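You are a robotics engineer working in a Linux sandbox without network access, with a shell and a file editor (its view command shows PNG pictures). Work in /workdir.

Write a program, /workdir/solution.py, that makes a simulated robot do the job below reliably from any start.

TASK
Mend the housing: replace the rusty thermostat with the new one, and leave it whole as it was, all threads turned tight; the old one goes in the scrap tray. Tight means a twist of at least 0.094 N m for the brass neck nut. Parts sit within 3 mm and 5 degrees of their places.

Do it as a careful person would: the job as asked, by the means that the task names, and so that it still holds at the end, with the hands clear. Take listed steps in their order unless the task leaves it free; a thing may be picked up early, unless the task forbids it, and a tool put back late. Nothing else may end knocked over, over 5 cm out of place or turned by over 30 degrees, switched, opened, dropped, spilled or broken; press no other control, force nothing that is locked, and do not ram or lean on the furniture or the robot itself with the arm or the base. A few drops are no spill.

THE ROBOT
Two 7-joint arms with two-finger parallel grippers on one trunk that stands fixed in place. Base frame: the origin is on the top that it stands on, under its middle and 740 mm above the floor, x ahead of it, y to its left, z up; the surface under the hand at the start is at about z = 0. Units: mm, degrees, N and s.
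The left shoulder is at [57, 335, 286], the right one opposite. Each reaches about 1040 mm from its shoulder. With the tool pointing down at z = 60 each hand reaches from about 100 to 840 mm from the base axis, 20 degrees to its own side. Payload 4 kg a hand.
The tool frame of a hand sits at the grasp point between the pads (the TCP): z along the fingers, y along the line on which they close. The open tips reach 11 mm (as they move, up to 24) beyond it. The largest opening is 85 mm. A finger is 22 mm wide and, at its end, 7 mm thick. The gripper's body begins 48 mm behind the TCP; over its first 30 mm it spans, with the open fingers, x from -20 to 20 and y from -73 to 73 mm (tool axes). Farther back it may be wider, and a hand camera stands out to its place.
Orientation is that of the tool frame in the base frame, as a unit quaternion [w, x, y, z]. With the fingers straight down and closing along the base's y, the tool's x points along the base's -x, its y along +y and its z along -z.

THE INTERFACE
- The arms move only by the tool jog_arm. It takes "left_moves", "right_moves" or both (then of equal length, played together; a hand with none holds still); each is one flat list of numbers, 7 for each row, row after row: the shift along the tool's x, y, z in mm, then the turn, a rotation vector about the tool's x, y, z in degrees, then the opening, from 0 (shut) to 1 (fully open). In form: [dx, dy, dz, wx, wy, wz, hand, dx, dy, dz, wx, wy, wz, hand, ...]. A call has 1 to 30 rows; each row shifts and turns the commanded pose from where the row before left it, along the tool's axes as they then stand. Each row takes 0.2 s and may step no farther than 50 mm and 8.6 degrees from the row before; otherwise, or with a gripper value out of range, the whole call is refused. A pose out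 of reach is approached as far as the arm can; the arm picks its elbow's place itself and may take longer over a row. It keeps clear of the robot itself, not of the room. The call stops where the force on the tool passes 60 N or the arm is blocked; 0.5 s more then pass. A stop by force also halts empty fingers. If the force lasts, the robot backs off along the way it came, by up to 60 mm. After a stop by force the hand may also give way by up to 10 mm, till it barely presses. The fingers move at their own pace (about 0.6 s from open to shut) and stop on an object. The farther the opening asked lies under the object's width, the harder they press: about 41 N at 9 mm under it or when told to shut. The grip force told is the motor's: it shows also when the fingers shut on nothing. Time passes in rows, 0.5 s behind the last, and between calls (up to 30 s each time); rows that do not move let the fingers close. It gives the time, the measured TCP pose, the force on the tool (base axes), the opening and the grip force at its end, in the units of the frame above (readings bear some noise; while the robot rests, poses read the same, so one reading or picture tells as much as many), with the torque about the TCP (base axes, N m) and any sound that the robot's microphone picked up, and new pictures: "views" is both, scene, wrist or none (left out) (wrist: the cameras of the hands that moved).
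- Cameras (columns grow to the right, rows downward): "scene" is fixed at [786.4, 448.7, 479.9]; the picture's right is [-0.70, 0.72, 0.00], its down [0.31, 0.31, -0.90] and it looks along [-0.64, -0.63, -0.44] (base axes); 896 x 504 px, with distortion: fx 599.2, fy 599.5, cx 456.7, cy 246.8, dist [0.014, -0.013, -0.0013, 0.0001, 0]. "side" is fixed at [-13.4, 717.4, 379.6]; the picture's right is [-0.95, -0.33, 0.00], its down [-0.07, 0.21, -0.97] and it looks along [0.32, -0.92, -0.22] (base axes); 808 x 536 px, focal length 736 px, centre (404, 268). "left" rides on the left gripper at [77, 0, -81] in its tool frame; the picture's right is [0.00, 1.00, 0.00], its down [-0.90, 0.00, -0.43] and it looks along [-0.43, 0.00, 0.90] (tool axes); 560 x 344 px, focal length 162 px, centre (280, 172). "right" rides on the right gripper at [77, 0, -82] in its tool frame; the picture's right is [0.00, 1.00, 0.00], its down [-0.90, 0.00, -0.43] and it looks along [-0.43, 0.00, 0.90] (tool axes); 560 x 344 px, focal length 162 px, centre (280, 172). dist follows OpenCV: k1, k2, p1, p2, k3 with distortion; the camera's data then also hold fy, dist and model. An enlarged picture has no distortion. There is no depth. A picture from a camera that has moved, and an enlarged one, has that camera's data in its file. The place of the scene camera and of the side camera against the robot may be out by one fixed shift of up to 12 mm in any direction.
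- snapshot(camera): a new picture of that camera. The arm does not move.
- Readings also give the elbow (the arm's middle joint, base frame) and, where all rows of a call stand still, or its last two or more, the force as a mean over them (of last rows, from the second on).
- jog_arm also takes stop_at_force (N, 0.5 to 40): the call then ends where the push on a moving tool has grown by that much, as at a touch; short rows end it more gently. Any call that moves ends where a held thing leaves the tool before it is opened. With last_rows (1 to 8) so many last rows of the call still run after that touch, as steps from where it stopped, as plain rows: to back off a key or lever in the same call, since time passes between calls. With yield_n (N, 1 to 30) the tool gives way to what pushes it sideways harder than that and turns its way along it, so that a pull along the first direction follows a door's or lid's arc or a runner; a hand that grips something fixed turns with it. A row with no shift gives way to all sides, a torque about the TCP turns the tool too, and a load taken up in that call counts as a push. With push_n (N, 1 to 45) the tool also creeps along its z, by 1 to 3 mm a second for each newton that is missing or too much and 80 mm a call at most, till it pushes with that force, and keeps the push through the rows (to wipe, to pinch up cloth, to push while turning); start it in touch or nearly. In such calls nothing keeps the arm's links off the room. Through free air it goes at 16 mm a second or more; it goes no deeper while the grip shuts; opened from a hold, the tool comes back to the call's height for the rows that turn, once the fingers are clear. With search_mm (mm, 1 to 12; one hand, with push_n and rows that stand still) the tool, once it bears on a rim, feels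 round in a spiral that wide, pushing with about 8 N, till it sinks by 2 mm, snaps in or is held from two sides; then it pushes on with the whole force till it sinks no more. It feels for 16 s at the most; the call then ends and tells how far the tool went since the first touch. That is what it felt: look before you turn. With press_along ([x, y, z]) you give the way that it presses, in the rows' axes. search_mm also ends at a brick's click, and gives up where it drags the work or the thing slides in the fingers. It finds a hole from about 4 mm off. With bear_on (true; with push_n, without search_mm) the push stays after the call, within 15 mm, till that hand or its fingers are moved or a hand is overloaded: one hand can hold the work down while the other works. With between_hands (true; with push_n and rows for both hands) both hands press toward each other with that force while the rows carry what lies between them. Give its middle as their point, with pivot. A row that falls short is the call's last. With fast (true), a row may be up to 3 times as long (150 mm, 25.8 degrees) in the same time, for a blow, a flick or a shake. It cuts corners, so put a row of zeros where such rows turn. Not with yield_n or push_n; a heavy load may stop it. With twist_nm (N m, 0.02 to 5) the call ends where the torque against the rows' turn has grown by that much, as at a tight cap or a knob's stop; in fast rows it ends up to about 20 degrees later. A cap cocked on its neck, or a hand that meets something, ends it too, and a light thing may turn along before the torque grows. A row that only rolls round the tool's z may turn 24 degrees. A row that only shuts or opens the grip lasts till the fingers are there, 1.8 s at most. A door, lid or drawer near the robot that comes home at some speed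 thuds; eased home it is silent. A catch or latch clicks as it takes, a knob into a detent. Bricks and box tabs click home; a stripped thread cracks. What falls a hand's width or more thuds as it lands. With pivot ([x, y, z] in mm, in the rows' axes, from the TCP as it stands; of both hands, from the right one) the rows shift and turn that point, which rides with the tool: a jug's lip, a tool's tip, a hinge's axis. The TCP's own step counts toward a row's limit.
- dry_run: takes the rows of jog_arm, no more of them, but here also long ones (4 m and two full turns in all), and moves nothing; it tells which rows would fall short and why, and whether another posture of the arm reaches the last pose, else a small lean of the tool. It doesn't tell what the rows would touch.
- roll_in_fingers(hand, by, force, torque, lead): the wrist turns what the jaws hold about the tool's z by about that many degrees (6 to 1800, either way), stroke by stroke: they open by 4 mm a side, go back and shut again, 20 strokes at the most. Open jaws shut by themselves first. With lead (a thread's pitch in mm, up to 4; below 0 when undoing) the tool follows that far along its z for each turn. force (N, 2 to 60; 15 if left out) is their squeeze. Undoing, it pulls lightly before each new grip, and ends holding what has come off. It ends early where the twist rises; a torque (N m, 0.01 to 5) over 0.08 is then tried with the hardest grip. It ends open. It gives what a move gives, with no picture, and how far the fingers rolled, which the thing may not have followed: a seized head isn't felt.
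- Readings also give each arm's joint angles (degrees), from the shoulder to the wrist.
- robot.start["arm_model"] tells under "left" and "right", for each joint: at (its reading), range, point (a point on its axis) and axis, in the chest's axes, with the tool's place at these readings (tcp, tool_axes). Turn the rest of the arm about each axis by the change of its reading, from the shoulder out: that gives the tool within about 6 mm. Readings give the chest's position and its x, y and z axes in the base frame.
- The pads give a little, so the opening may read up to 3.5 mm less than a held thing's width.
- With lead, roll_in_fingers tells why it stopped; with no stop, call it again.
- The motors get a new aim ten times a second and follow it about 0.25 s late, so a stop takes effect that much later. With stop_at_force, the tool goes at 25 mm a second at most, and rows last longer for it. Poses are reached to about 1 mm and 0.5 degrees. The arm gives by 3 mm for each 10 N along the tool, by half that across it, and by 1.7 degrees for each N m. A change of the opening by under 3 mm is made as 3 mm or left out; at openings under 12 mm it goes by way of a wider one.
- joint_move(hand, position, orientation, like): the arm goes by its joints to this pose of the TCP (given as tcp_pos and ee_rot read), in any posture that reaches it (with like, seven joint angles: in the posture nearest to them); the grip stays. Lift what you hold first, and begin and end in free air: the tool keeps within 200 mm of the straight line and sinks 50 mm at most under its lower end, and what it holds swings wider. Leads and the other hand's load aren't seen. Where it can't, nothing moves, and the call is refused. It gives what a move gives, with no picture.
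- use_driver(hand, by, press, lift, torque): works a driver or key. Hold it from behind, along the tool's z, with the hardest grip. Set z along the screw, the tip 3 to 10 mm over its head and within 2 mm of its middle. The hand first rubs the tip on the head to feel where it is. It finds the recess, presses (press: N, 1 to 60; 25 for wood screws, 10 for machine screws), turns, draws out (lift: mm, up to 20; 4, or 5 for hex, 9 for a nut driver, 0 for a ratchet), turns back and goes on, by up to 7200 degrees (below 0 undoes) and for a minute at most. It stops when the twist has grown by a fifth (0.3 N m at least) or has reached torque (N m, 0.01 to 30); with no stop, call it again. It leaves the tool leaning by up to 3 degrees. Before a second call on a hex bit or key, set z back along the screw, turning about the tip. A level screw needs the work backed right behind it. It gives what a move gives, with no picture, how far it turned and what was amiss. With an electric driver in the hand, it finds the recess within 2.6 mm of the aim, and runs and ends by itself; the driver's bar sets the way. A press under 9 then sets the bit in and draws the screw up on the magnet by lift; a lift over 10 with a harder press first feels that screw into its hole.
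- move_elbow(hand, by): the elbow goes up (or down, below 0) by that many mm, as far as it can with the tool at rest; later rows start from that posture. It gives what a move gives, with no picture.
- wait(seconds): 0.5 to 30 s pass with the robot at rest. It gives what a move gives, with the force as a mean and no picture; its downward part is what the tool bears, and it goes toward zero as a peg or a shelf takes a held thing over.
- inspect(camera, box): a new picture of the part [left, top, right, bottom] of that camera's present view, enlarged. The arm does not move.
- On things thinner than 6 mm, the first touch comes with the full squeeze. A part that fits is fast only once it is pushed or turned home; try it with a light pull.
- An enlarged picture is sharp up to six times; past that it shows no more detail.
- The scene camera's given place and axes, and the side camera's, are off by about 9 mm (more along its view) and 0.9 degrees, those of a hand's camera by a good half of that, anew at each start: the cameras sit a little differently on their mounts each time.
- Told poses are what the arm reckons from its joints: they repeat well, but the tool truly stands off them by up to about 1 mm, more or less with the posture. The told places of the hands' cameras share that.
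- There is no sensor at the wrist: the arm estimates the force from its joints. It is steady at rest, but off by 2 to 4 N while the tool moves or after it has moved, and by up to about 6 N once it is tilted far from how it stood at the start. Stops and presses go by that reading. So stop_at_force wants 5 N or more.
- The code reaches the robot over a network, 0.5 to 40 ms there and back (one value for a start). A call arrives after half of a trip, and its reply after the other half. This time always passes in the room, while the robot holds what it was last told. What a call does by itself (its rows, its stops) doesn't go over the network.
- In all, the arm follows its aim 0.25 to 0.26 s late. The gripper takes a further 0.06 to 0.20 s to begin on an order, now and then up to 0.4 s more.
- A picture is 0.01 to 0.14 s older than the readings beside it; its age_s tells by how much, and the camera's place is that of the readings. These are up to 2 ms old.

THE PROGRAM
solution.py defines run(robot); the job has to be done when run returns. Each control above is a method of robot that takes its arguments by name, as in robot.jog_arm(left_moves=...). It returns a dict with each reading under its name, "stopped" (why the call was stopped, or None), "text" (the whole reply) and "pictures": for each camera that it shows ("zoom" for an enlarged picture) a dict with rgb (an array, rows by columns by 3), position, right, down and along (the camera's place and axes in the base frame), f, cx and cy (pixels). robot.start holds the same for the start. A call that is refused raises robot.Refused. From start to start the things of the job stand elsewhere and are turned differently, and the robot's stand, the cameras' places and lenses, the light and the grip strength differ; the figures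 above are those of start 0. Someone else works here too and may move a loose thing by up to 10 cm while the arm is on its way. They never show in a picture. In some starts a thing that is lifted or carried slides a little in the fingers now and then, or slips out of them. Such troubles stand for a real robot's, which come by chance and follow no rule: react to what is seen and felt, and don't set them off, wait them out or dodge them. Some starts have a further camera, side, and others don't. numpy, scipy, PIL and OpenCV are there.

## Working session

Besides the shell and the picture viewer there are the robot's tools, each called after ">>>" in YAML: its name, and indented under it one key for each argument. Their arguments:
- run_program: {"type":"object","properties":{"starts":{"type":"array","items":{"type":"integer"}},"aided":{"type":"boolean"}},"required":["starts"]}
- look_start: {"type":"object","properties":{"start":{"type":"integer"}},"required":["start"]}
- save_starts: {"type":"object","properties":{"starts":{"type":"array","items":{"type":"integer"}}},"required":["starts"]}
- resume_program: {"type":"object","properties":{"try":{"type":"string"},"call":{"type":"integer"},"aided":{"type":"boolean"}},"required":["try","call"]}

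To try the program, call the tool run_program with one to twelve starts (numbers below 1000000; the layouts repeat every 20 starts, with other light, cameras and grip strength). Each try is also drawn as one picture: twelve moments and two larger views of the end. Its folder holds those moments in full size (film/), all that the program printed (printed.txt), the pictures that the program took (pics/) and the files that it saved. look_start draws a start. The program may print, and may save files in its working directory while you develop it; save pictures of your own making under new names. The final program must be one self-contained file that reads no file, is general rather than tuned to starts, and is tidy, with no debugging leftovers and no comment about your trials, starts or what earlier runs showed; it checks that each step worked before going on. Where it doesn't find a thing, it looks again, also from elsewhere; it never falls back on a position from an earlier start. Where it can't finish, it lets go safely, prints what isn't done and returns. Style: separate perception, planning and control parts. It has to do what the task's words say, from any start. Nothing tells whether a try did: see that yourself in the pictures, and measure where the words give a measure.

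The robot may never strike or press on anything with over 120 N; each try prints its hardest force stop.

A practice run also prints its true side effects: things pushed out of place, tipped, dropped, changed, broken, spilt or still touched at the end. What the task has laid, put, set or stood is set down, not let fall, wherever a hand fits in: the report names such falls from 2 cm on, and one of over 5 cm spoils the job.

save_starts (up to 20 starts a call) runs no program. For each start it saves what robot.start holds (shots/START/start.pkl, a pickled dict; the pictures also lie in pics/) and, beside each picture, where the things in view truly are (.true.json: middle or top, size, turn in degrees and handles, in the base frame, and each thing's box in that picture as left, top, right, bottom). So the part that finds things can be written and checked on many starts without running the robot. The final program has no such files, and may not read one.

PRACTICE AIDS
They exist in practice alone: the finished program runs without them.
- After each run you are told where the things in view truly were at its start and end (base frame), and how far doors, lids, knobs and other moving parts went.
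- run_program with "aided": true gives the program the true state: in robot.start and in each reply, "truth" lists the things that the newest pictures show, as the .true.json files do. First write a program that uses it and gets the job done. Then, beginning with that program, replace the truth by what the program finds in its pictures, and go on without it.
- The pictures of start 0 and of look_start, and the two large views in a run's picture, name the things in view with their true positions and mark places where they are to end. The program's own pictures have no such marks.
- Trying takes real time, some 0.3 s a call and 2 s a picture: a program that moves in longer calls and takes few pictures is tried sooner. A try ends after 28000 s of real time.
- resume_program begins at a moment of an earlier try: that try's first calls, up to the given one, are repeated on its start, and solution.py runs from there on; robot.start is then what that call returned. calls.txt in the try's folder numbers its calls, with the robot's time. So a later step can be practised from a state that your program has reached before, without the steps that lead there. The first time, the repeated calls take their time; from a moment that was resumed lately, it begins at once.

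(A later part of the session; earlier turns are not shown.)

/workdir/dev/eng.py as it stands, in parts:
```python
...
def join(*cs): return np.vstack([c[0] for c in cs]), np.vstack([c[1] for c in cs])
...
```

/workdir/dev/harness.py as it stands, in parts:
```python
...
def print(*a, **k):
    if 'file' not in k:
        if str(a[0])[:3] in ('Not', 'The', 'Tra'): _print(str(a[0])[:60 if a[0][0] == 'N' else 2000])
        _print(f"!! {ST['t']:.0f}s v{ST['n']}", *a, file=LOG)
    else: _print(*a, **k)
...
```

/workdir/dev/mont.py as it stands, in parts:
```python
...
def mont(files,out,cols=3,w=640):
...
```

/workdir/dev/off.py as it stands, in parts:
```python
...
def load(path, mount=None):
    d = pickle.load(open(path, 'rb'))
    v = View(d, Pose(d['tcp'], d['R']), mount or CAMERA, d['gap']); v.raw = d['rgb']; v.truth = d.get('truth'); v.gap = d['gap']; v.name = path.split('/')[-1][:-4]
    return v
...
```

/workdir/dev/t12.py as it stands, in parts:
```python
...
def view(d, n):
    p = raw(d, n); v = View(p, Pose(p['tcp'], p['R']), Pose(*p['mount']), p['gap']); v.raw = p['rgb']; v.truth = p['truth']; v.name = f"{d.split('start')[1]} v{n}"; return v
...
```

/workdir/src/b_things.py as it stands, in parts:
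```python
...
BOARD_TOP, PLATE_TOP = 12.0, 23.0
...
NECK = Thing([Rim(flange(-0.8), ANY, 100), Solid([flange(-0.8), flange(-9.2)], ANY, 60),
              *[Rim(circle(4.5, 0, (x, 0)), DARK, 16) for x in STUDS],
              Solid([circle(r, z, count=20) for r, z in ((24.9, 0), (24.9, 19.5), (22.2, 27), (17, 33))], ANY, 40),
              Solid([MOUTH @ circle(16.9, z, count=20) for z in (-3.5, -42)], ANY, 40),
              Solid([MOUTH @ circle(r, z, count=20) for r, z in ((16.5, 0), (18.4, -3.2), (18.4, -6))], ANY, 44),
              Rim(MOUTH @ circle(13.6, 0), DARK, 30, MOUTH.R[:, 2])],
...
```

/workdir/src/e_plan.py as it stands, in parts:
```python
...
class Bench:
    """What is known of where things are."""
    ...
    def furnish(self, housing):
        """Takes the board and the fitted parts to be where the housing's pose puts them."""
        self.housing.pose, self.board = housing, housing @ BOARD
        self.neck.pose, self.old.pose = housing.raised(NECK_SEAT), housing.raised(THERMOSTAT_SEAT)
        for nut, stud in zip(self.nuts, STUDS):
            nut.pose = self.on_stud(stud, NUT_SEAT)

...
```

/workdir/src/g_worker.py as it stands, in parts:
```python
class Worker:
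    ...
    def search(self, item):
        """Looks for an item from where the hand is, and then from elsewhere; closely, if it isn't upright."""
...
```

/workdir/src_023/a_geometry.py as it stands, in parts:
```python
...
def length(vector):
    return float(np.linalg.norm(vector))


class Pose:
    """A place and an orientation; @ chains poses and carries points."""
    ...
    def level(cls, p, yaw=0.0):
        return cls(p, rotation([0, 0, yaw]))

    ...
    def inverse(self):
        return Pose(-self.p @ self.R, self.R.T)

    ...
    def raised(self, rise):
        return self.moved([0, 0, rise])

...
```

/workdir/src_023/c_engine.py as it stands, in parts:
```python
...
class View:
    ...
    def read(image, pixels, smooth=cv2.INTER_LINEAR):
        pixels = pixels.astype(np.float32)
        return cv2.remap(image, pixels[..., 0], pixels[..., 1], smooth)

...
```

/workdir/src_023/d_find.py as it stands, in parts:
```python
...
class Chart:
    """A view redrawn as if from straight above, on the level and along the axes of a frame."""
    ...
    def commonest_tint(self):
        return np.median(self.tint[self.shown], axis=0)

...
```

>>> run_program:
  starts: [600,601,602,604,605,606,608,609,610,613,615,619]
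  aided: true

```text
start 600: the program ran to its end; ended at 995 s after 521 calls; force stops 0; side effects: none; picture: runs/025_start600/film.png
truly, at the start (base frame, mm): new thermostat middle [397.0, 87.0, 35.0], turned -8.0 degrees; outlet neck middle [218.0, 20.0, 107.0], turned -90.0 degrees; brass neck nut middle [217.0, 75.0, 81.0], turned -90.0 degrees; brass neck nut middle [217.0, -35.0, 81.0], turned -90.0 degrees; scrap tray top [340.0, -185.0, 16.0], turned -90.0 degrees; thermostat leaflet middle [550.0, 20.0, 133.0], turned -90.0 degrees; scrap tray middle [340.0, -185.0, 26.0], turned -90.0 degrees; water housing middle [217.0, 20.0, 49.0], turned -90.0 degrees; thermostat job board middle [290.0, 20.0, 20.0], turned -90.0 degrees
truly, at the end (base frame, mm): new thermostat middle [397.0, 87.0, 35.0], turned -8.0 degrees; outlet neck middle [351.0, -25.0, 54.0], turned -90.0 degrees; brass neck nut middle [304.0, 154.0, 19.0], turned -30.0 degrees; brass neck nut middle [230.0, -130.0, 19.0], turned -60.0 degrees; rusty thermostat middle [217.0, 20.0, 59.0], turned -90.0 degrees; scrap tray top [340.0, -185.0, 16.0], turned -90.0 degrees; thermostat leaflet middle [550.0, 20.0, 133.0], turned -90.0 degrees; water housing middle [217.0, 20.0, 49.0], turned -90.0 degrees; thermostat job board middle [290.0, 20.0, 20.0], turned -90.0 degrees; scrap tray middle [340.0, -185.0, 26.0], turned -90.0 degrees
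The housing is mended.

start 601: the program ran to its end; ended at 1537 s after 698 calls; force stops 0; side effects: none; picture: runs/025_start601/film.png
truly, at the start (base frame, mm): new thermostat middle [398.0, 166.0, 35.0], turned -132.0 degrees; outlet neck middle [218.0, 20.0, 107.0], turned -90.0 degrees; brass neck nut middle [217.0, 75.0, 81.0], turned -90.0 degrees; brass neck nut middle [217.0, -35.0, 81.0], turned -90.0 degrees; scrap tray top [340.0, -185.0, 16.0], turned -90.0 degrees; scrap tray middle [340.0, -185.0, 26.0], turned -90.0 degrees; thermostat leaflet middle [554.0, 10.0, 133.0], turned -90.0 degrees; thermostat job board middle [290.0, 20.0, 20.0], turned -90.0 degrees; water housing middle [217.0, 20.0, 49.0], turned -90.0 degrees
truly, at the end (base frame, mm): new thermostat middle [398.0, 166.0, 35.0], turned -132.0 degrees; outlet neck middle [304.0, 88.0, 52.0], turned -58.0 degrees; brass neck nut middle [335.0, 64.0, 19.0], turned -60.0 degrees; brass neck nut middle [229.0, -130.0, 19.0], turned -60.0 degrees; rusty thermostat middle [217.0, 20.0, 59.0], turned -90.0 degrees; scrap tray top [340.0, -185.0, 16.0], turned -90.0 degrees; thermostat leaflet middle [554.0, 10.0, 133.0], turned -90.0 degrees; water housing middle [217.0, 20.0, 49.0], turned -90.0 degrees; thermostat job board middle [290.0, 20.0, 20.0], turned -90.0 degrees; scrap tray middle [340.0, -185.0, 26.0], turned -90.0 degrees
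Not done: fit the outlet neck; take the outlet neck off; fit

start 602: the program ran to its end; ended at 1043 s after 514 calls; force stops 0; side effects: none; picture: runs/025_start602/film.png
truly, at the start (base frame, mm): new thermostat middle [395.0, 79.0, 35.0], turned 177.0 degrees; outlet neck middle [268.0, 20.0, 107.0], turned -90.0 degrees; brass neck nut middle [267.0, 75.0, 81.0], turned -90.0 degrees; brass neck nut middle [267.0, -35.0, 81.0], turned -90.0 degrees; scrap tray top [390.0, -185.0, 16.0], turned -90.0 degrees; scrap tray middle [390.0, -185.0, 26.0], turned -90.0 degrees; thermostat leaflet middle [600.0, 20.0, 133.0], turned -90.0 degrees; water housing middle [267.0, 20.0, 49.0], turned -90.0 degrees; thermostat job board middle [340.0, 20.0, 20.0], turned -90.0 degrees
truly, at the end (base frame, mm): new thermostat middle [395.0, 79.0, 35.0], turned 177.0 degrees; outlet neck middle [429.0, -25.0, 54.0], turned 90.0 degrees; brass neck nut middle [310.0, 170.0, 19.0], turned -60.0 degrees; brass neck nut middle [264.0, -130.0, 19.0], turned -61.0 degrees; rusty thermostat middle [267.0, 20.0, 59.0], turned -90.0 degrees; scrap tray top [390.0, -185.0, 16.0], turned -90.0 degrees; thermostat leaflet middle [600.0, 20.0, 133.0], turned -90.0 degrees; thermostat job board middle [340.0, 20.0, 20.0], turned -90.0 degrees; water housing middle [267.0, 20.0, 49.0], turned -90.0 degrees; scrap tray middle [390.0, -185.0, 26.0], turned -90.0 degrees
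The housing is mended.

start 604: the program ran to its end; ended at 1915 s after 727 calls; force stops 0; side effects: none; picture: runs/025_start604/film.png
truly, at the start (base frame, mm): new thermostat middle [351.0, 294.0, 35.0], turned 136.0 degrees; outlet neck middle [218.0, 20.0, 107.0], turned -90.0 degrees; brass neck nut middle [217.0, 75.0, 81.0], turned -90.0 degrees; brass neck nut middle [217.0, -35.0, 81.0], turned -90.0 degrees; scrap tray top [340.0, -185.0, 16.0], turned -90.0 degrees; thermostat leaflet middle [550.0, 20.0, 133.0], turned -90.0 degrees; scrap tray middle [340.0, -185.0, 26.0], turned -90.0 degrees; thermostat job board middle [290.0, 20.0, 20.0], turned -90.0 degrees; water housing middle [217.0, 20.0, 49.0], turned -90.0 degrees
truly, at the end (base frame, mm): new thermostat middle [351.0, 294.0, 35.0], turned 136.0 degrees; outlet neck middle [305.0, -53.0, 52.0], turned -96.0 degrees; brass neck nut middle [334.0, 66.0, 19.0], turned -60.0 degrees; brass neck nut middle [230.0, -130.0, 19.0], turned -60.0 degrees; rusty thermostat middle [217.0, 20.0, 59.0], turned -90.0 degrees; scrap tray top [340.0, -185.0, 16.0], turned -90.0 degrees; water housing middle [217.0, 20.0, 49.0], turned -90.0 degrees; thermostat job board middle [290.0, 20.0, 20.0], turned -90.0 degrees; thermostat leaflet middle [550.0, 20.0, 133.0], turned -90.0 degrees
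Not done: take the outlet neck off; fit the outlet neck; tak

start 605: the program ran to its end; ended at 2980 s after 1251 calls; force stops 0; side effects: none; picture: runs/025_start605/film.png
truly, at the start (base frame, mm): new thermostat middle [457.0, 110.0, 35.0], turned 35.0 degrees; outlet neck middle [530.0, -32.0, 107.0], turned 0.0 degrees; brass neck nut middle [475.0, -33.0, 81.0], turned 0.0 degrees; brass neck nut middle [585.0, -33.0, 81.0], turned 0.0 degrees; scrap tray top [735.0, 90.0, 16.0], turned 0.0 degrees; thermostat leaflet middle [493.0, 306.0, 133.0], turned 0.0 degrees; thermostat job board middle [530.0, 40.0, 20.0], turned 0.0 degrees; water housing middle [530.0, -33.0, 49.0], turned 0.0 degrees; scrap tray middle [735.0, 90.0, 26.0], turned 0.0 degrees
truly, at the end (base frame, mm): new thermostat middle [457.0, 110.0, 35.0], turned 35.0 degrees; outlet neck middle [378.0, 32.0, 47.0], turned 58.0 degrees; brass neck nut middle [417.0, -59.0, 19.0], turned 24.0 degrees; brass neck nut middle [591.0, 85.0, 19.0], turned 60.0 degrees; rusty thermostat middle [530.0, -33.0, 59.0], turned 0.0 degrees; scrap tray top [735.0, 90.0, 16.0], turned 0.0 degrees; water housing middle [530.0, -33.0, 49.0], turned 0.0 degrees; thermostat job board middle [530.0, 40.0, 20.0], turned 0.0 degrees; thermostat leaflet middle [493.0, 306.0, 133.0], turned 0.0 degrees; scrap tray middle [735.0, 90.0, 26.0], turned 0.0 degrees
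truly, parts that move: exhaust camshaft turns from 0 (shut) to 360 (open) degrees: -0 at the start, -0 to -0 on the way, -0 at the end; intake camshaft turns from 0 (shut) to 360 (open) degrees: -0 at the start, -0 to -0 on the way, -0 at the end
Not done: take the outlet neck off; fit the outlet neck; tak

start 606: the program ran to its end; ended at 2290 s after 906 calls; force stops 0; side effects: none; picture: runs/025_start606/film.png
truly, at the start (base frame, mm): new thermostat middle [415.0, 263.0, 36.0], turned -56.0 degrees; outlet neck middle [268.0, 20.0, 107.0], turned -90.0 degrees; brass neck nut middle [267.0, 75.0, 81.0], turned -90.0 degrees; brass neck nut middle [267.0, -35.0, 81.0], turned -90.0 degrees; scrap tray top [390.0, -185.0, 16.0], turned -90.0 degrees; scrap tray middle [390.0, -185.0, 26.0], turned -90.0 degrees; water housing middle [267.0, 20.0, 49.0], turned -90.0 degrees; thermostat leaflet middle [600.0, 20.0, 133.0], turned -90.0 degrees; thermostat job board middle [340.0, 20.0, 20.0], turned -90.0 degrees
truly, at the end (base frame, mm): new thermostat middle [415.0, 264.0, 36.0], turned -56.0 degrees; outlet neck middle [361.0, 83.0, 52.0], turned -88.0 degrees; brass neck nut middle [311.0, 170.0, 19.0], turned -60.0 degrees; brass neck nut middle [265.0, -130.0, 19.0], turned -60.0 degrees; rusty thermostat middle [267.0, 20.0, 59.0], turned -90.0 degrees; scrap tray top [390.0, -185.0, 16.0], turned -90.0 degrees; thermostat leaflet middle [600.0, 20.0, 133.0], turned -90.0 degrees; water housing middle [267.0, 20.0, 49.0], turned -90.0 degrees; thermostat job board middle [340.0, 20.0, 20.0], turned -90.0 degrees; scrap tray middle [390.0, -185.0, 26.0], turned -90.0 degrees
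Not done: fit the outlet neck; take the outlet neck off; fit

start 608: the program ran to its end; ended at 3359 s after 1325 calls; force stops 0; side effects: none; picture: runs/025_start608/film.png
truly, at the start (base frame, mm): new thermostat middle [379.0, 122.0, 35.0], turned -115.0 degrees; outlet neck middle [218.0, 20.0, 107.0], turned -90.0 degrees; brass neck nut middle [217.0, 75.0, 81.0], turned -90.0 degrees; brass neck nut middle [217.0, -35.0, 81.0], turned -90.0 degrees; scrap tray top [340.0, -185.0, 16.0], turned -90.0 degrees; thermostat leaflet middle [553.0, -34.0, 133.0], turned -90.0 degrees; scrap tray middle [340.0, -185.0, 26.0], turned -90.0 degrees; water housing middle [217.0, 20.0, 49.0], turned -90.0 degrees; thermostat job board middle [290.0, 20.0, 20.0], turned -90.0 degrees
truly, at the end (base frame, mm): new thermostat middle [379.0, 122.0, 35.0], turned -115.0 degrees; outlet neck middle [347.0, 53.0, 47.0], turned -77.0 degrees; brass neck nut middle [335.0, 65.0, 19.0], turned -60.0 degrees; brass neck nut middle [231.0, -130.0, 19.0], turned -60.0 degrees; rusty thermostat middle [217.0, 20.0, 59.0], turned -90.0 degrees; scrap tray top [340.0, -185.0, 16.0], turned -90.0 degrees; thermostat leaflet middle [553.0, -34.0, 133.0], turned -90.0 degrees; water housing middle [217.0, 20.0, 49.0], turned -90.0 degrees; thermostat job board middle [290.0, 20.0, 20.0], turned -90.0 degrees
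Not done: fit the outlet neck; take the outlet neck off

start 609: the program ran to its end; ended at 1038 s after 435 calls; force stops 0; side effects: none; picture: runs/025_start609/film.png
truly, at the start (base frame, mm): new thermostat middle [262.0, 58.0, 35.0], turned -147.0 degrees; outlet neck middle [530.0, -32.0, 107.0], turned 0.0 degrees; brass neck nut middle [475.0, -33.0, 81.0], turned 0.0 degrees; brass neck nut middle [585.0, -33.0, 81.0], turned 0.0 degrees; scrap tray top [735.0, 90.0, 16.0], turned 0.0 degrees; thermostat leaflet middle [530.0, 300.0, 133.0], turned 0.0 degrees; thermostat job board middle [530.0, 40.0, 20.0], turned 0.0 degrees; water housing middle [530.0, -33.0, 49.0], turned 0.0 degrees
truly, at the end (base frame, mm): new thermostat middle [262.0, 58.0, 35.0], turned -147.0 degrees; outlet neck middle [527.0, 87.0, 47.0], turned 7.0 degrees; brass neck nut middle [380.0, -36.0, 19.0], turned 30.0 degrees; brass neck nut middle [590.0, 85.0, 19.0], turned 60.0 degrees; rusty thermostat middle [530.0, -33.0, 59.0], turned -1.0 degrees; scrap tray top [735.0, 90.0, 16.0], turned 0.0 degrees; water housing middle [530.0, -33.0, 49.0], turned 0.0 degrees; thermostat leaflet middle [530.0, 300.0, 133.0], turned 0.0 degrees; thermostat job board middle [530.0, 40.0, 20.0], turned 0.0 degrees; scrap tray middle [735.0, 90.0, 26.0], turned 0.0 degrees
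Not done: fit the outlet neck; take the outlet neck off; fit

start 610: the program ran to its end; ended at 675 s after 282 calls; force stops 0; side effects: wt neck is still touched; picture: runs/025_start610/film.png
truly, at the start (base frame, mm): new thermostat middle [405.0, 117.0, 35.0], turned 72.0 degrees; outlet neck middle [430.0, -32.0, 107.0], turned 0.0 degrees; brass neck nut middle [375.0, -33.0, 81.0], turned 0.0 degrees; brass neck nut middle [485.0, -33.0, 81.0], turned 0.0 degrees; scrap tray top [635.0, 90.0, 16.0], turned 0.0 degrees; thermostat leaflet middle [430.0, 300.0, 133.0], turned 0.0 degrees; water housing middle [430.0, -33.0, 49.0], turned 0.0 degrees; thermostat job board middle [430.0, 40.0, 20.0], turned 0.0 degrees; scrap tray middle [635.0, 90.0, 26.0], turned 0.0 degrees
truly, at the end (base frame, mm): new thermostat middle [410.0, 126.0, 35.0], turned 60.0 degrees; outlet neck middle [500.0, 101.0, 204.0], turned -4.0 degrees; brass neck nut middle [280.0, -35.0, 19.0], turned 0.0 degrees; brass neck nut middle [581.0, -35.0, 19.0], turned 30.0 degrees; rusty thermostat middle [429.0, -33.0, 59.0], turned 0.0 degrees; scrap tray top [635.0, 90.0, 16.0], turned 0.0 degrees; thermostat job board middle [430.0, 40.0, 20.0], turned 0.0 degrees; water housing middle [430.0, -33.0, 49.0], turned 0.0 degrees; scrap tray middle [635.0, 90.0, 26.0], turned 0.0 degrees; thermostat leaflet middle [430.0, 300.0, 133.0], turned 0.0 degrees
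Not done: fit the outlet neck; take the outlet neck off; fit

start 613: the program ran to its end; ended at 628 s after 251 calls; force stops 0; side effects: none; picture: runs/025_start613/film.png
truly, at the start (base frame, mm): new thermostat middle [346.0, 51.0, 35.0], turned 98.0 degrees; outlet neck middle [218.0, 20.0, 107.0], turned -90.0 degrees; brass neck nut middle [217.0, 75.0, 81.0], turned -90.0 degrees; brass neck nut middle [217.0, -35.0, 81.0], turned -90.0 degrees; scrap tray top [340.0, -185.0, 16.0], turned -90.0 degrees; thermostat leaflet middle [555.0, 18.0, 133.0], turned -89.0 degrees; scrap tray middle [340.0, -185.0, 26.0], turned -90.0 degrees; thermostat job board middle [290.0, 20.0, 20.0], turned -90.0 degrees; water housing middle [217.0, 20.0, 49.0], turned -90.0 degrees
truly, at the end (base frame, mm): new thermostat middle [374.0, 128.0, 35.0], turned -78.0 degrees; outlet neck middle [336.0, 16.0, 48.0], turned -118.0 degrees; brass neck nut middle [304.0, 155.0, 19.0], turned -30.0 degrees; brass neck nut middle [230.0, -131.0, 19.0], turned -60.0 degrees; rusty thermostat middle [217.0, 20.0, 59.0], turned -90.0 degrees; scrap tray top [340.0, -185.0, 16.0], turned -90.0 degrees; thermostat leaflet middle [555.0, 18.0, 133.0], turned -89.0 degrees; thermostat job board middle [290.0, 20.0, 20.0], turned -90.0 degrees; water housing middle [217.0, 20.0, 49.0], turned -90.0 degrees; scrap tray middle [340.0, -185.0, 26.0], turned -90.0 degrees
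Not done: take the outlet neck off; fit the outlet neck; tak

start 615: the program ran to its end; ended at 1509 s after 673 calls; force stops 0; side effects: none; picture: runs/025_start615/film.png
truly, at the start (base frame, mm): new thermostat middle [436.0, 287.0, 35.0], turned 103.0 degrees; outlet neck middle [218.0, 20.0, 107.0], turned -90.0 degrees; brass neck nut middle [217.0, 75.0, 81.0], turned -90.0 degrees; brass neck nut middle [217.0, -35.0, 81.0], turned -90.0 degrees; scrap tray top [340.0, -185.0, 16.0], turned -90.0 degrees; thermostat leaflet middle [550.0, 20.0, 133.0], turned -90.0 degrees; scrap tray middle [340.0, -185.0, 26.0], turned -90.0 degrees; water housing middle [217.0, 20.0, 49.0], turned -90.0 degrees; thermostat job board middle [290.0, 20.0, 20.0], turned -90.0 degrees
truly, at the end (base frame, mm): new thermostat middle [436.0, 287.0, 35.0], turned 103.0 degrees; outlet neck middle [366.0, 123.0, 54.0], turned 180.0 degrees; brass neck nut middle [335.0, 65.0, 19.0], turned -60.0 degrees; brass neck nut middle [229.0, -130.0, 19.0], turned -60.0 degrees; rusty thermostat middle [217.0, 20.0, 59.0], turned -90.0 degrees; scrap tray top [340.0, -185.0, 16.0], turned -90.0 degrees; thermostat leaflet middle [550.0, 20.0, 133.0], turned -90.0 degrees; thermostat job board middle [290.0, 20.0, 20.0], turned -90.0 degrees; water housing middle [217.0, 20.0, 49.0], turned -90.0 degrees
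The housing is mended.

start 619: the program ran to its end; ended at 1623 s after 674 calls; force stops 0; side effects: none; picture: runs/025_start619/film.png
truly, at the start (base frame, mm): new thermostat middle [415.0, 89.0, 35.0], turned 131.0 degrees; outlet neck middle [430.0, -32.0, 107.0], turned 0.0 degrees; brass neck nut middle [375.0, -33.0, 81.0], turned 0.0 degrees; brass neck nut middle [485.0, -33.0, 81.0], turned 0.0 degrees; scrap tray top [635.0, 90.0, 16.0], turned 0.0 degrees; water housing middle [430.0, -33.0, 49.0], turned 0.0 degrees; thermostat leaflet middle [411.0, 303.0, 133.0], turned 0.0 degrees; thermostat job board middle [430.0, 40.0, 20.0], turned 0.0 degrees; scrap tray middle [635.0, 90.0, 26.0], turned 0.0 degrees
truly, at the end (base frame, mm): new thermostat middle [415.0, 89.0, 35.0], turned 131.0 degrees; outlet neck middle [444.0, -134.0, 25.0], turned 10.0 degrees; brass neck nut middle [259.0, -18.0, 19.0], turned 17.0 degrees; brass neck nut middle [580.0, -35.0, 19.0], turned 30.0 degrees; rusty thermostat middle [426.0, -23.0, 59.0], turned -1.0 degrees; scrap tray top [635.0, 90.0, 16.0], turned 0.0 degrees; water housing middle [427.0, -22.0, 49.0], turned -3.0 degrees; thermostat job board middle [430.0, 40.0, 20.0], turned 0.0 degrees
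Not done: fit the outlet neck; take the outlet neck off; fit
```

```bash
cd /workdir && cat > dev/drops_sum.py <<'EOF'
import sys,glob,re
for d in sorted(glob.glob(f'/workdir/runs/{sys.argv[1]}_start*')):
    txt=open(d+'/log.txt').read(); out=[]
    for part in txt.split('=====')[1:]:
        if 'INJECT' not in part: continue
        pre,post=part.split('INJECT',1)
        H=re.search(r'H \[([^\]]*)\]',post).group(1).replace('.','').split()
        tt=re.search(r'neck.*truetilt (\d+)',post)
        n=post.count('While')
        out.append(f"({','.join(H)}) t{tt and tt.group(1)} m{n}")
    print(d[-3:], ' | '.join(out))
EOF
python dev/drops_sum.py 025; for s in 601 604 605 606 608 609 610 613 619; do echo -n "$s: "; grep '^!!' runs/025_start$s/log.txt | tail -14 | grep While | sed 's/.*: //' | sort | uniq -c | tr '\n' ';' | sed 's/  */ /g'; echo; done
```

```text
600 (40,112,113) t88 m1 | (180,-31,46) t0 m1 | (44,133,58) t0 m1 | (-109,62,107) t1 m1 | (45,149,113) t0 m1 | (109,-11,107) t1 m1 | (45,133,47) t0 m1 | (226,-2,107) t0 m1 | (1,16,113) t0 m1
601 (45,148,90) t0 m1 | (-28,15,107) t101 m10
602 (-224,28,72) t0 m2 | (33,89,107) t7 m1 | (-225,27,43) t0 m1 | (-223,31,72) t0 m1 | (45,163,107) t0 m1 | (-98,36,112) t101 m1 | (-225,29,47) t0 m1 | (-225,28,91) t0 m1
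604 (18,39,113) t101 m10
605 (0,1,104) t0 m1 | (-137,4,107) t89 m3 | (-60,-3,107) t98 m6 | (-137,4,113) t89 m10
606 (30,148,113) t0 m1 | (-4,15,107) t101 m10
608 (-0,0,93) t0 m1 | (32,81,107) t10 m1 | (32,81,113) t101 m2 | (74,150,107) t0 m1 | (44,148,58) t0 m1 | (46,147,72) t0 m1 | (-0,-1,107) t89 m10
609 (-0,0,95) t0 m1 | (-4,22,108) t89 m10
610 (-209,21,113) t0 m1 | (-28,38,107) t89 m9
613 (42,56,112) t90 m10
615 (45,147,58) t0 m1 | (0,0,106) t102 m5 | (45,148,59) t0 m1 | (47,146,74) t0 m1 | (-100,145,108) t0 m1 | (37,102,113) t89 m3
619 (-192,15,106) t0 m2 | (-64,-14,107) t19 m10
601:  2 slip; 9 the outlet neck is not to be seen;
604:  1 slip; 9 the outlet neck is not to be seen;
605:  1 slip; 1 the fingers did not close well on the outlet neck; 9 the outlet neck is not to be seen;
606:  2 slip; 9 the outlet neck is not to be seen;
608:  2 slip; 9 the outlet neck is not to be seen;
609:  1 slip; 5 the fingers did not close well on the outlet neck; 2 the hand met something on its way to the outlet neck; 1 the outlet neck has left the fingers; 2 the outlet neck is not to be seen;
610:  12 there is no room for the outlet neck;
613:  1 slip; 8 the left hand did not get where it was sent; 1 the outlet neck is not to be seen;
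619:  1 slip; 1 the hand met something on its way to the outlet neck; 2 the left hand did not get where it was sent; 6 the outlet neck does not stay in view; 1 the outlet neck has left the fingers;
```

```bash
cd /workdir; for s in 601 604 606 608 605; do echo "== $s"; n=$(grep -n INJECT runs/025_start$s/log.txt | tail -1 | cut -d: -f1); tail -n +$n runs/025_start$s/log.txt | grep "fallen\|leads\|While" | sed 's/ d\[[^]]*\]//; s/  */ /g; s/outlet //; s/^\[\([0-9]*\)s c[0-9]*\]//' | head -12 | cut -c1-140; done
```

```text
== 601
!! 405s v51 While trying to fit the neck: slip
 leads [[282, 81, 23], [170, -41, 23], [363, -183, 16]]
 v58 fallen neck NONE q0.37 [255.9 95.8 45.5] yaw 104.2 tilt 127.7 err [-47.5 -17.2 -25.6] 162.2 truetilt 101
 leads [[282, 84, 23], [172, -42, 23], [367, -184, 16]]
 v66 fallen neck NONE q0.38 [171. -19.2 61.4] yaw -44.0 tilt 102.5 err [-102.4 -111. 3.1] 14.0 truetilt 101
 v68 fallen neck ok q0.58 [216.4 20.4 66.3] yaw 89.4 tilt 3.0 err [-86.7 -66.7 45.8] 147.4 truetilt 101
 leads [[272, 82, 23], [374, -176, 16]]
 v75 fallen neck NONE q0.46 [ 349.1 -177.7 53. ] yaw 58.6 tilt 127.4 err [ 25.9 -249.2 -17.7] 116.6 truetilt 101
 leads [[283, 97, 23], [180, -46, 23], [366, -190, 16]]
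 leads [[279, 86, 23], [174, -38, 23], [363, -186, 16]]
 leads [[275, 86, 23], [373, -180, 16]]
!! 532s v93 While trying to fit the neck: the outlet neck is not to be seen
== 604
!! 339s v28 While trying to take the neck off: slip
 leads [[276, -50, 23]]
 v34 fallen neck NONE q0.26 [271.8 -14.5 59.6] yaw -178.3 tilt 91.1 err [-64.7 38.5 6.5] -82.3 truetilt 101
 leads [[277, -51, 23]]
 v40 fallen neck ok q0.58 [216.6 21. 65.8] yaw 89.5 tilt 2.5 err [-87.8 74.8 45.3] -174.5 truetilt 101
 leads [[280, -68, 23], [171, 85, 23]]
 v47 fallen neck NONE q0.33 [169.1 58.1 60.2] yaw 5.6 tilt 94.3 err [-104.6 111.7 5.4] 101.6 truetilt 101
 leads [[277, -30, 23]]
 leads [[281, -47, 23], [367, 405, 0]]
 v58 fallen neck NONE q0.27 [338.4 362.1 47.5] yaw 88.1 tilt 116.5 err [ 32.8 443.3 -18.5] -175.9 truetilt 101
 leads [[272, -53, 23], [262, 102, 23]]
 v65 fallen neck NONE q0.47 [277.1 79.3 65.3] yaw -13.4 tilt 102.8 err [-58.5 132.6 5.9] 82.6 truetilt 101
== 606
!! 434s v45 While trying to fit the neck: slip
 leads [[332, 80, 23], [217, -29, 23], [414, -184, 16]]
 v52 fallen neck NONE q0.58 [325.8 55.8 70.3] yaw -2.7 tilt 89.3 err [-66.7 -24.8 18.2] 85.3 truetilt 101
 leads [[336, 84, 23], [220, -29, 23], [418, -186, 16]]
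 v60 fallen neck NONE q0.42 [241.6 14.1 62.5] yaw -85.1 tilt 125.6 err [-103.4 -89.1 -7.5] 2.9 truetilt 101
 v62 fallen neck NONE q0.40 [257.8 18.6 94.5] yaw 76.6 tilt 150.1 err [-116. -74.1 15.4] 164.6 truetilt 101
 leads [[327, 76, 23], [423, -178, 16]]
 v69 fallen neck NONE q0.37 [ 400.4 -160.1 42.7] yaw 144.7 tilt 95.9 err [ 16.1 -222.2 -12.9] -127.3 truetilt 101
 leads [[348, 104, 12], [229, -39, 23], [418, -190, 16]]
 v77 fallen neck NONE q0.32 [333.1 76.6 58.5] yaw -61.4 tilt 103.6 err [-56.1 5.3 -1.3] 26.6 truetilt 101
 leads [[332, 82, 23], [216, -13, 23], [414, -186, 16]]
 leads [[329, 84, 23], [424, -182, 16]]
== 608
!! 1147s v190 While trying to fit the neck: slip
 leads [[413, 380, 0], [171, -34, 23], [285, 96, 23], [365, -185, 16]]
 v198 fallen neck NONE q0.47 [359.5 348.9 34.7] yaw 156.6 tilt 120.5 err [ 12.2 322.8 -28.7] -126.4 truetilt 89
 leads [[328, 62, 12], [168, -31, 23], [369, -186, 16]]
 v206 fallen neck NONE q0.44 [293.2 61.1 43.7] yaw -174.2 tilt 116.9 err [-26.3 13.6 -17.6] -97.2 truetilt 89
 v208 fallen neck NONE q0.46 [185.8 9.5 77.9] yaw 143.3 tilt 103.8 err [-134. -57.4 23.1] -139.7 truetilt 89
 v210 fallen neck ok q0.54 [217.5 20.3 65.3] yaw 89.3 tilt 2.3 err [-129.8 -31.4 49.8] 166.3 truetilt 89
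 leads [[316, 36, 12], [374, -182, 16]]
 v217 fallen neck NONE q0.27 [304.4 66.3 57.8] yaw -28.3 tilt 106.5 err [-13.2 20.5 2.3] 48.7 truetilt 89
 v219 fallen neck NONE q0.39 [ 350.2 -164.4 44. ] yaw 143.3 tilt 91.0 err [ -21.3 -197.7 -4. ] -139.7 truetilt 89
 leads [[317, 82, 12], [172, -28, 23], [366, -190, 16]]
 v227 fallen neck NONE q0.41 [304. 84.4 50.2] yaw -20.3 tilt 113.5 err [-14. 31.7 -9. ] 56.7 truetilt 89
== 605
!! 1117s v172 While trying to take the neck off: slip
 leads [[394, 21, 12], [587, -80, 23], [733, 115, 16]]
 v180 fallen neck NONE q0.43 [413. 9.7 48.1] yaw 145.1 tilt 91.0 err [ 61.3 -39.6 0.1] 87.1 truetilt 89
 leads [[394, 21, 12], [587, -80, 23], [735, 117, 16]]
 v188 fallen neck NONE q0.39 [568.6 -49.6 60.5] yaw -16.5 tilt 87.7 err [161. -70.8 14.4] -74.5 truetilt 89
 v190 fallen neck ok q0.57 [530.5 -33.4 66.8] yaw -179.5 tilt 3.6 err [153.6 -64.2 51.3] 122.5 truetilt 89
 leads [[418, 13, 12], [574, -82, 23], [730, 114, 16]]
 v198 fallen neck NONE q0.32 [443.1 -29.1 51.2] yaw 12.9 tilt 96.6 err [ 96.3 -62.6 0.1] -45.1 truetilt 89
 v200 fallen neck NONE q0.40 [727.4 87.6 63.3] yaw 153.7 tilt 139.6 err [332.6 43.4 -7.4] 95.7 truetilt 89
 leads [[392, 23, 12], [578, -82, 23], [735, 117, 16]]
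 leads [[392, 31, 12], [578, -85, 23], [138, 121, 0], [734, 113, 16]]
 v215 fallen neck NONE q0.35 [186.3 97.9 53.8] yaw -140.5 tilt 124.4 err [-217.4 66.3 -11.3] 161.5 truetilt 89
```

```bash
cd /workdir && cat dev/mont.py | head -20; python dev/mont.py /tmp/m1.png 3 520 runs/025_start601/o058.jpg runs/025_start601/o059.jpg runs/025_start604/o034.jpg runs/025_start604/o035.jpg runs/025_start606/o052.jpg runs/025_start606/o053.jpg runs/025_start608/o206.jpg runs/025_start608/o207.jpg runs/025_start605/o180.jpg runs/025_start605/o181.jpg runs/025_start608/o227.jpg runs/025_start608/o228.jpg
```

```text
import sys,cv2,numpy as np,os
def mont(files,out,cols=3,w=640):
    ims=[]
    for f in files:
        im=cv2.imread(f) if isinstance(f,str) else f
        h=int(w*344/560)
        s=min(w/im.shape[1],h/im.shape[0])
        im=cv2.resize(im,None,fx=s,fy=s,interpolation=cv2.INTER_AREA if s<1 else cv2.INTER_CUBIC)
        c=np.zeros((h,w,3),np.uint8); c[:im.shape[0],:im.shape[1]]=im[:h,:w]
        if isinstance(f,str): cv2.putText(c,os.path.basename(f)[:-4],(5,18),0,0.55,(0,255,255),1,cv2.LINE_AA)
        ims.append(c)
    while len(ims)%cols: ims.append(np.zeros_like(ims[0]))
    cv2.imwrite(out,np.vstack([np.hstack(ims[i:i+cols]) for i in range(0,len(ims),cols)]))
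if __name__=='__main__':
    mont(sys.argv[4:],sys.argv[1],int(sys.argv[2]),int(sys.argv[3]))
```

View /tmp/m1.png

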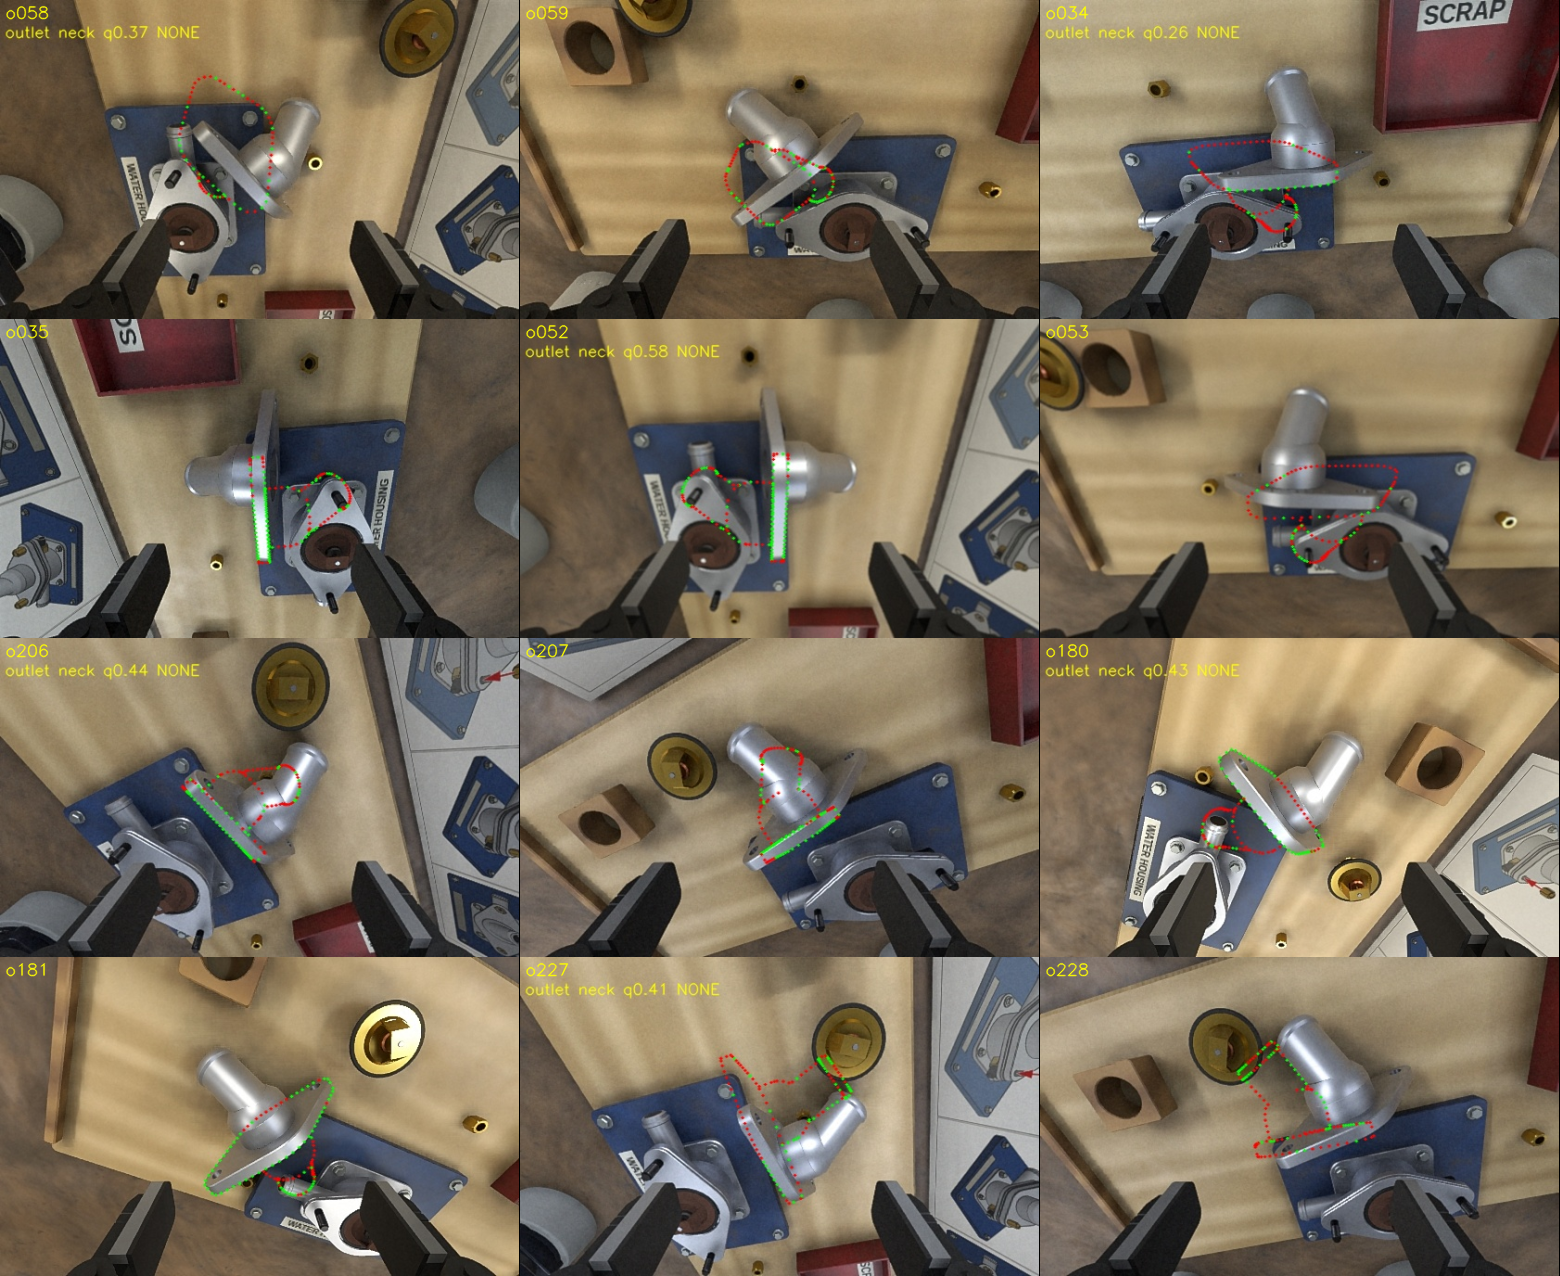

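```bash
cd /workdir/dev && cat t12.py | head -30; cat t20.py; nproc; python - <<'EOF'
import pickle
v=pickle.load(open('/workdir/runs/025_start601/v058.pkl','rb'))
print([t for t in v['truth'] if 'neck' in t['name']][:1])
EOF
```

```text
import sys; sys.path.insert(0,'/workdir/dev')
from off import *; from dd import *; import time
TH = {'brass neck nut': NUT, 'outlet neck': NECK, 'new thermostat': NEW_THERMOSTAT, 'rusty thermostat': OLD_THERMOSTAT, 'water housing': HOUSING, 'scrap tray': TRAY}
CENTRE = {'water housing': [0, 0, 48.5], 'scrap tray': [0, 0, 14], 'outlet neck': [0, .5, 31.5]}
def view(d, n):
    p = raw(d, n); v = View(p, Pose(p['tcp'], p['R']), Pose(*p['mount']), p['gap']); v.raw = p['rgb']; v.truth = p['truth']; v.name = f"{d.split('start')[1]} v{n}"; return v
def groups():
    out = []
    for r in records():
        if r['kind'] == 'far': out.append(dict(r, near=[], t=true(r)))
        elif r['kind'] == 'zoom': out[-1]['zoom'] = r['n']
        else: out[-1]['near'].append(r['n'])
    return out
if __name__ == '__main__':
    for name, com in (('outlet neck', [0, 3, 11]),):
        th = TH[name]; P = np.vstack([s.corners for s in th.solids]); H = ConvexHull(P)
        from scipy.optimize import minimize
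        res = {}
        for d0 in Rotation.random(300, random_state=1).apply([0, 0, 1]):
            f = lambda d: ((P - com) @ (d / length(d))).max()
            r = minimize(f, d0, method='Nelder-Mead', options=dict(initial_simplex=d0 + np.vstack([np.zeros(3), .05 * np.eye(3)]))); d = r.x / length(r.x)
            k = (int(round(np.degrees(np.arccos(-d[2])) / 3) * 3), int(round(bearing(d) / 6) * 6) if d[2] > -.99 else 0); res.setdefault(k, []).append(r.fun)
        for k in sorted(res): print(k, len(res[k]), round(min(res[k]), 1))
from t12 import *
far, pairs = pickle.load(open('/workdir/dev/index.pkl', 'rb'))
def cases(word, upright=False):
    rng = np.random.default_rng(0); out = []
    for g in groups():
        t = g['t']
        if not g['name'].endswith(word) or len(g['near']) < 2 or (t['tilt'] == 0 and not upright): continue
        th = TH[g['name']]; c = np.array(t['centre']); z = 12 if c[2] < 61 else 37
        if th is NUT: z = {7: 0, 31: 23}.get(int(c[2]), 12)
        out.append((g['dir'], g['near'], g['name'], np.r_[c[:2] + rng.uniform(-.4, .4, 2) * (th.size / 5 + 5), z], t))
    for d, n, name, ground, t, H in pairs:
        if name.endswith(word): out.append((d, [n, n + 1], name, ground, t))
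    return out
def run_cases(word, false=False, pics=True, upright=False):
    ims = []; good = 0; C = [c for c in cases(word, upright) if (c[4] is None) == false]
    for d, ns, name, ground, t in C:
        th = TH[name]; vs = [view(d, n) for n in ns]; sure, th.sure = th.sure, -1; t0 = time.time()
        pose = recognise_fallen(th, ground, vs, .8 * (th.size / 4 + 6)); th.sure = sure; q = support(th, pose, vs)
        if false: print(f'{q:.2f}', end=' '); continue
        err = length(pose @ CENTRE.get(name, [0, 0, 0]) - t['centre']); ok = err < 3.5 and abs(pose.tilt - t['tilt']) < 8; good += ok and q > sure
        print(f"{vs[0].name} {name[:3]} q{q:.2f} {pose.tilt:.0f}/{t['tilt']} e{err:.0f}{'' if ok else ' BAD'} {time.time() - t0:.0f}s", end=' | ')
        if not ok or q < sure + .06 or pics == 'all': ims += [draw(v, [(th, pose)], 2, f'{q:.2f}') for v in vs]
    print('\n', good, 'of', len(C))
    if ims and pics: mont(ims[:16], '/workdir/dev/m.png', 4, 450)
if __name__ == '__main__': run_cases(sys.argv[1], len(sys.argv) > 2 and sys.argv[2] == 'false', upright='up' in sys.argv)
2
[{'name': 'outlet neck', 'centre': [304.0, 88.0, 52.0], 'size': [134.0, 75.0, 83.0], 'yaw': -58.0, 'tilt': 101, 'foot_top_z': [-18.0, 122.0]}]
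```

```bash
cd /workdir/dev && cat > t24.py <<'EOF'
from t12 import *
import re, glob, os
def num(s): return np.array(s.split(), float)
def neck_cases():
    out = []
    for d in sorted(glob.glob('/workdir/runs/02[2356789]_start*') + glob.glob('/workdir/runs/03*_start*')):
        if not os.path.exists(d + '/log.txt'): continue
        H = None; seen = []
        for l in open(d + '/log.txt'):
            m = re.search(r'see water housing ok q\S+ \[([^\]]*)\] yaw (\S+)', l)
            if m: H = Pose.level([*num(m.group(1))[:2], 0], float(m.group(2)))
            m = re.search(r'v(\d+) fallen outlet neck \S+ q\S+ \[([^\]]*)\].* d\[([^\]]*)\]', l)
            if not m: continue
            n = int(m.group(1)); ground = num(m.group(2)) - num(m.group(3))
            T = [t for t in raw(d, n)['truth'] or [] if t['name'] == 'outlet neck']
            t = T[0] if T and length((T[0]['centre'] - ground)[:2]) < 55 else None
            key = (np.round(ground), t and t['centre'])
            if any(length(key[0] - k[0]) < (12 if t else 40) and k[1] == key[1] for k in seen): continue
            seen.append(key); out.append((d, n, ground, t, H))
    return out
def wood_of(d):
    return None
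if __name__ == '__main__':
    C = neck_cases(); pickle.dump(C, open('necks.pkl', 'wb'))
    for d, n, g, t, H in C:
        if t: print(d[-12:], n, np.round(H.inverse() @ g), 'off', np.round((t['centre'] - g)), t['tilt'])
    print(len(C), sum(c[3] is None for c in C))
EOF
python t24.py
```

```text
023_start400 50 [110. 164.  12.] off [-9. 23. 17.] 121
023_start404 69 [10. 96. 12.] off [20.  3. 35.] 89
023_start405 65 [-98.  -3.  23.] off [18.  6. 76.] 19
023_start405 82 [-78. -14.  23.] off [-1. 16. 76.] 19
023_start405 91 [-121.   -8.   12.] off [41. 10. 87.] 19
023_start405 100 [-96.  24.  23.] off [ 16. -22.  76.] 19
023_start405 110 [-117.  -34.   12.] off [37. 36. 87.] 19
023_start405 164 [-74.  17.  23.] off [ -0. -11.  77.] 18
023_start405 195 [-162.   14.   12.] off [-5.  0. 48.] 13
023_start409 52 [-18. 108.  12.] off [ 1. 16. 37.] 88
023_start419 82 [149.  10.  12.] off [18. -9. 17.] 121
025_start600 42 [ 36. 152.  12.] off [ 7.  6. 37.] 88
025_start600 50 [ 54. 140.  12.] off [19. 24. 37.] 88
025_start600 65 [ 34. 126.  12.] off [33.  4. 37.] 88
025_start601 58 [-62.  65.  23.] off [22.  7. 29.] 101
025_start602 50 [28. 96. 12.] off [12. -9. 49.] 7
025_start602 110 [-93.  59.  23.] off [23. 10. 30.] 101
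025_start602 128 [-82.  42.  23.] off [41. 22. 30.] 101
025_start602 140 [-112.   72.   12.] off [10. -8. 41.] 101
025_start604 34 [70. 59. 23.] off [30. -4. 29.] 101
025_start604 275 [90. 63. 23.] off [25. 17. 29.] 101
025_start605 44 [-214.   48.   12.] off [ 7.  6. 35.] 89
025_start605 58 [-224.   40.   12.] off [10. -4. 37.] 88
025_start605 76 [-206.   30.   12.] off [-8.  6. 37.] 88
025_start605 106 [-222.   16.   12.] off [ 8. 20. 37.] 88
025_start605 116 [-242.   30.   12.] off [28.  6. 37.] 88
025_start605 142 [-128.   24.   12.] off [-17.  -2.  40.] 98
025_start605 180 [-136.   54.   12.] off [-16.  11.  35.] 89
025_start605 198 [-112.   46.   12.] off [-40.  19.  35.] 89
025_start606 52 [-61.  65.  23.] off [28.  3. 29.] 101
025_start606 77 [-84.  80.  12.] off [ 13. -21.  40.] 101
025_start606 314 [-63.  76.  11.] off [17.  1. 41.] 101
025_start608 43 [ 40. 108.  12.] off [ 0.  3. 47.] 10
025_start608 60 [15. 69. 23.] off [23.  1. 30.] 101
025_start608 80 [-28.  72.  12.] off [ 20. -42.  41.] 101
025_start608 82 [-2. 40. 18.] off [ 52. -16.  35.] 101
025_start608 88 [-11.  68.  23.] off [ 24. -25.  30.] 101
025_start608 136 [12. 72. 12.] off [19. -2. 41.] 101
025_start608 206 [-41. 111.  12.] off [19. -8. 35.] 89
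025_start608 217 [-15.  98.  12.] off [31. 17. 35.] 89
025_start608 227 [-61. 101.  12.] off [ 30. -28.  35.] 89
025_start608 245 [-37.  91.  12.] off [39. -4. 35.] 89
025_start609 44 [ -2. 100.  12.] off [ 4. 19. 35.] 89
025_start609 61 [22. 90. 12.] off [-20.  28.  35.] 89
025_start609 87 [-0. 76. 12.] off [ 2. 42. 35.] 89
025_start609 94 [-10.  88.  12.] off [12. 31. 35.] 89
025_start610 68 [-72. 122.  12.] off [ 5. 17. 35.] 89
025_start613 36 [  2. 102.  12.] off [18. -2. 36.] 90
025_start613 53 [20. 87. 12.] off [32. 16. 36.] 90
025_start613 63 [-26.  91.  12.] off [ 28. -30.  36.] 90
025_start613 78 [-8. 82. 12.] off [ 38. -12.  36.] 90
025_start615 56 [-6. 74. 12.] off [20.  4. 41.] 102
025_start615 145 [  6. 110.  12.] off [17.  4. 35.] 89
025_start615 162 [26. 94. 12.] off [33. 24. 35.] 89
025_start615 172 [-20.  96.  12.] off [ 31. -22.  35.] 89
025_start615 190 [ 6. 86. 12.] off [41.  4. 35.] 89
025_start619 52 [-89.  23.  23.] off [ 10. -23.  76.] 19
025_start619 54 [-57.  -4.  -8.] off [-22.   4. 107.] 19
025_start619 62 [ 35. -80.   0.] off [-21. -21.  25.] 139
025_start619 71 [ 18. -78.   0.] off [ -4. -23.  25.] 139
025_start619 80 [ 16. -76.  12.] off [ -2. -25.  13.] 139
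025_start619 343 [ 10. -68.   0.] off [  9. -50.  25.] 139
119 57
```

```bash
cd /workdir/dev && cat > t25.py <<'EOF'
from t12 import *
C = pickle.load(open('necks.pkl', 'rb'))
WOOD = {}
def bench_of(d, H):
    b = Bench(); b.furnish(H); b.neck.pose = None
    if d not in WOOD:
        import re
        n = int(re.search(r'v(\d+) see scrap tray', open(d + '/log.txt').read()).group(1))
        WOOD[d] = Chart(view(d, n - 1), b.board.raised(BOARD_TOP), 300, 150).commonest_tint()
    b.wood = WOOD[d]; return b
if __name__ == '__main__':
    ims = []
    for d, n, g, t, H in [c for c in C if c[3]][1::5][:12]:
        b = bench_of(d, H); v = view(d, n); tint = v.log[..., :2] - v.log[..., 1:]
        low, high = np.transpose(NECK.tint) + b.wood
        m = ((tint > low) & (tint < high)).all(-1)
        im = v.raw[..., ::-1].copy(); im[m] = im[m] * [.5, 1, .5] + [0, 0, 0]; im[m, 1] = 200; ims.append(im)
    mont(ims, '/tmp/m1.png', 4, 390)
EOF
python t25.py
```

```text
(no output)
```

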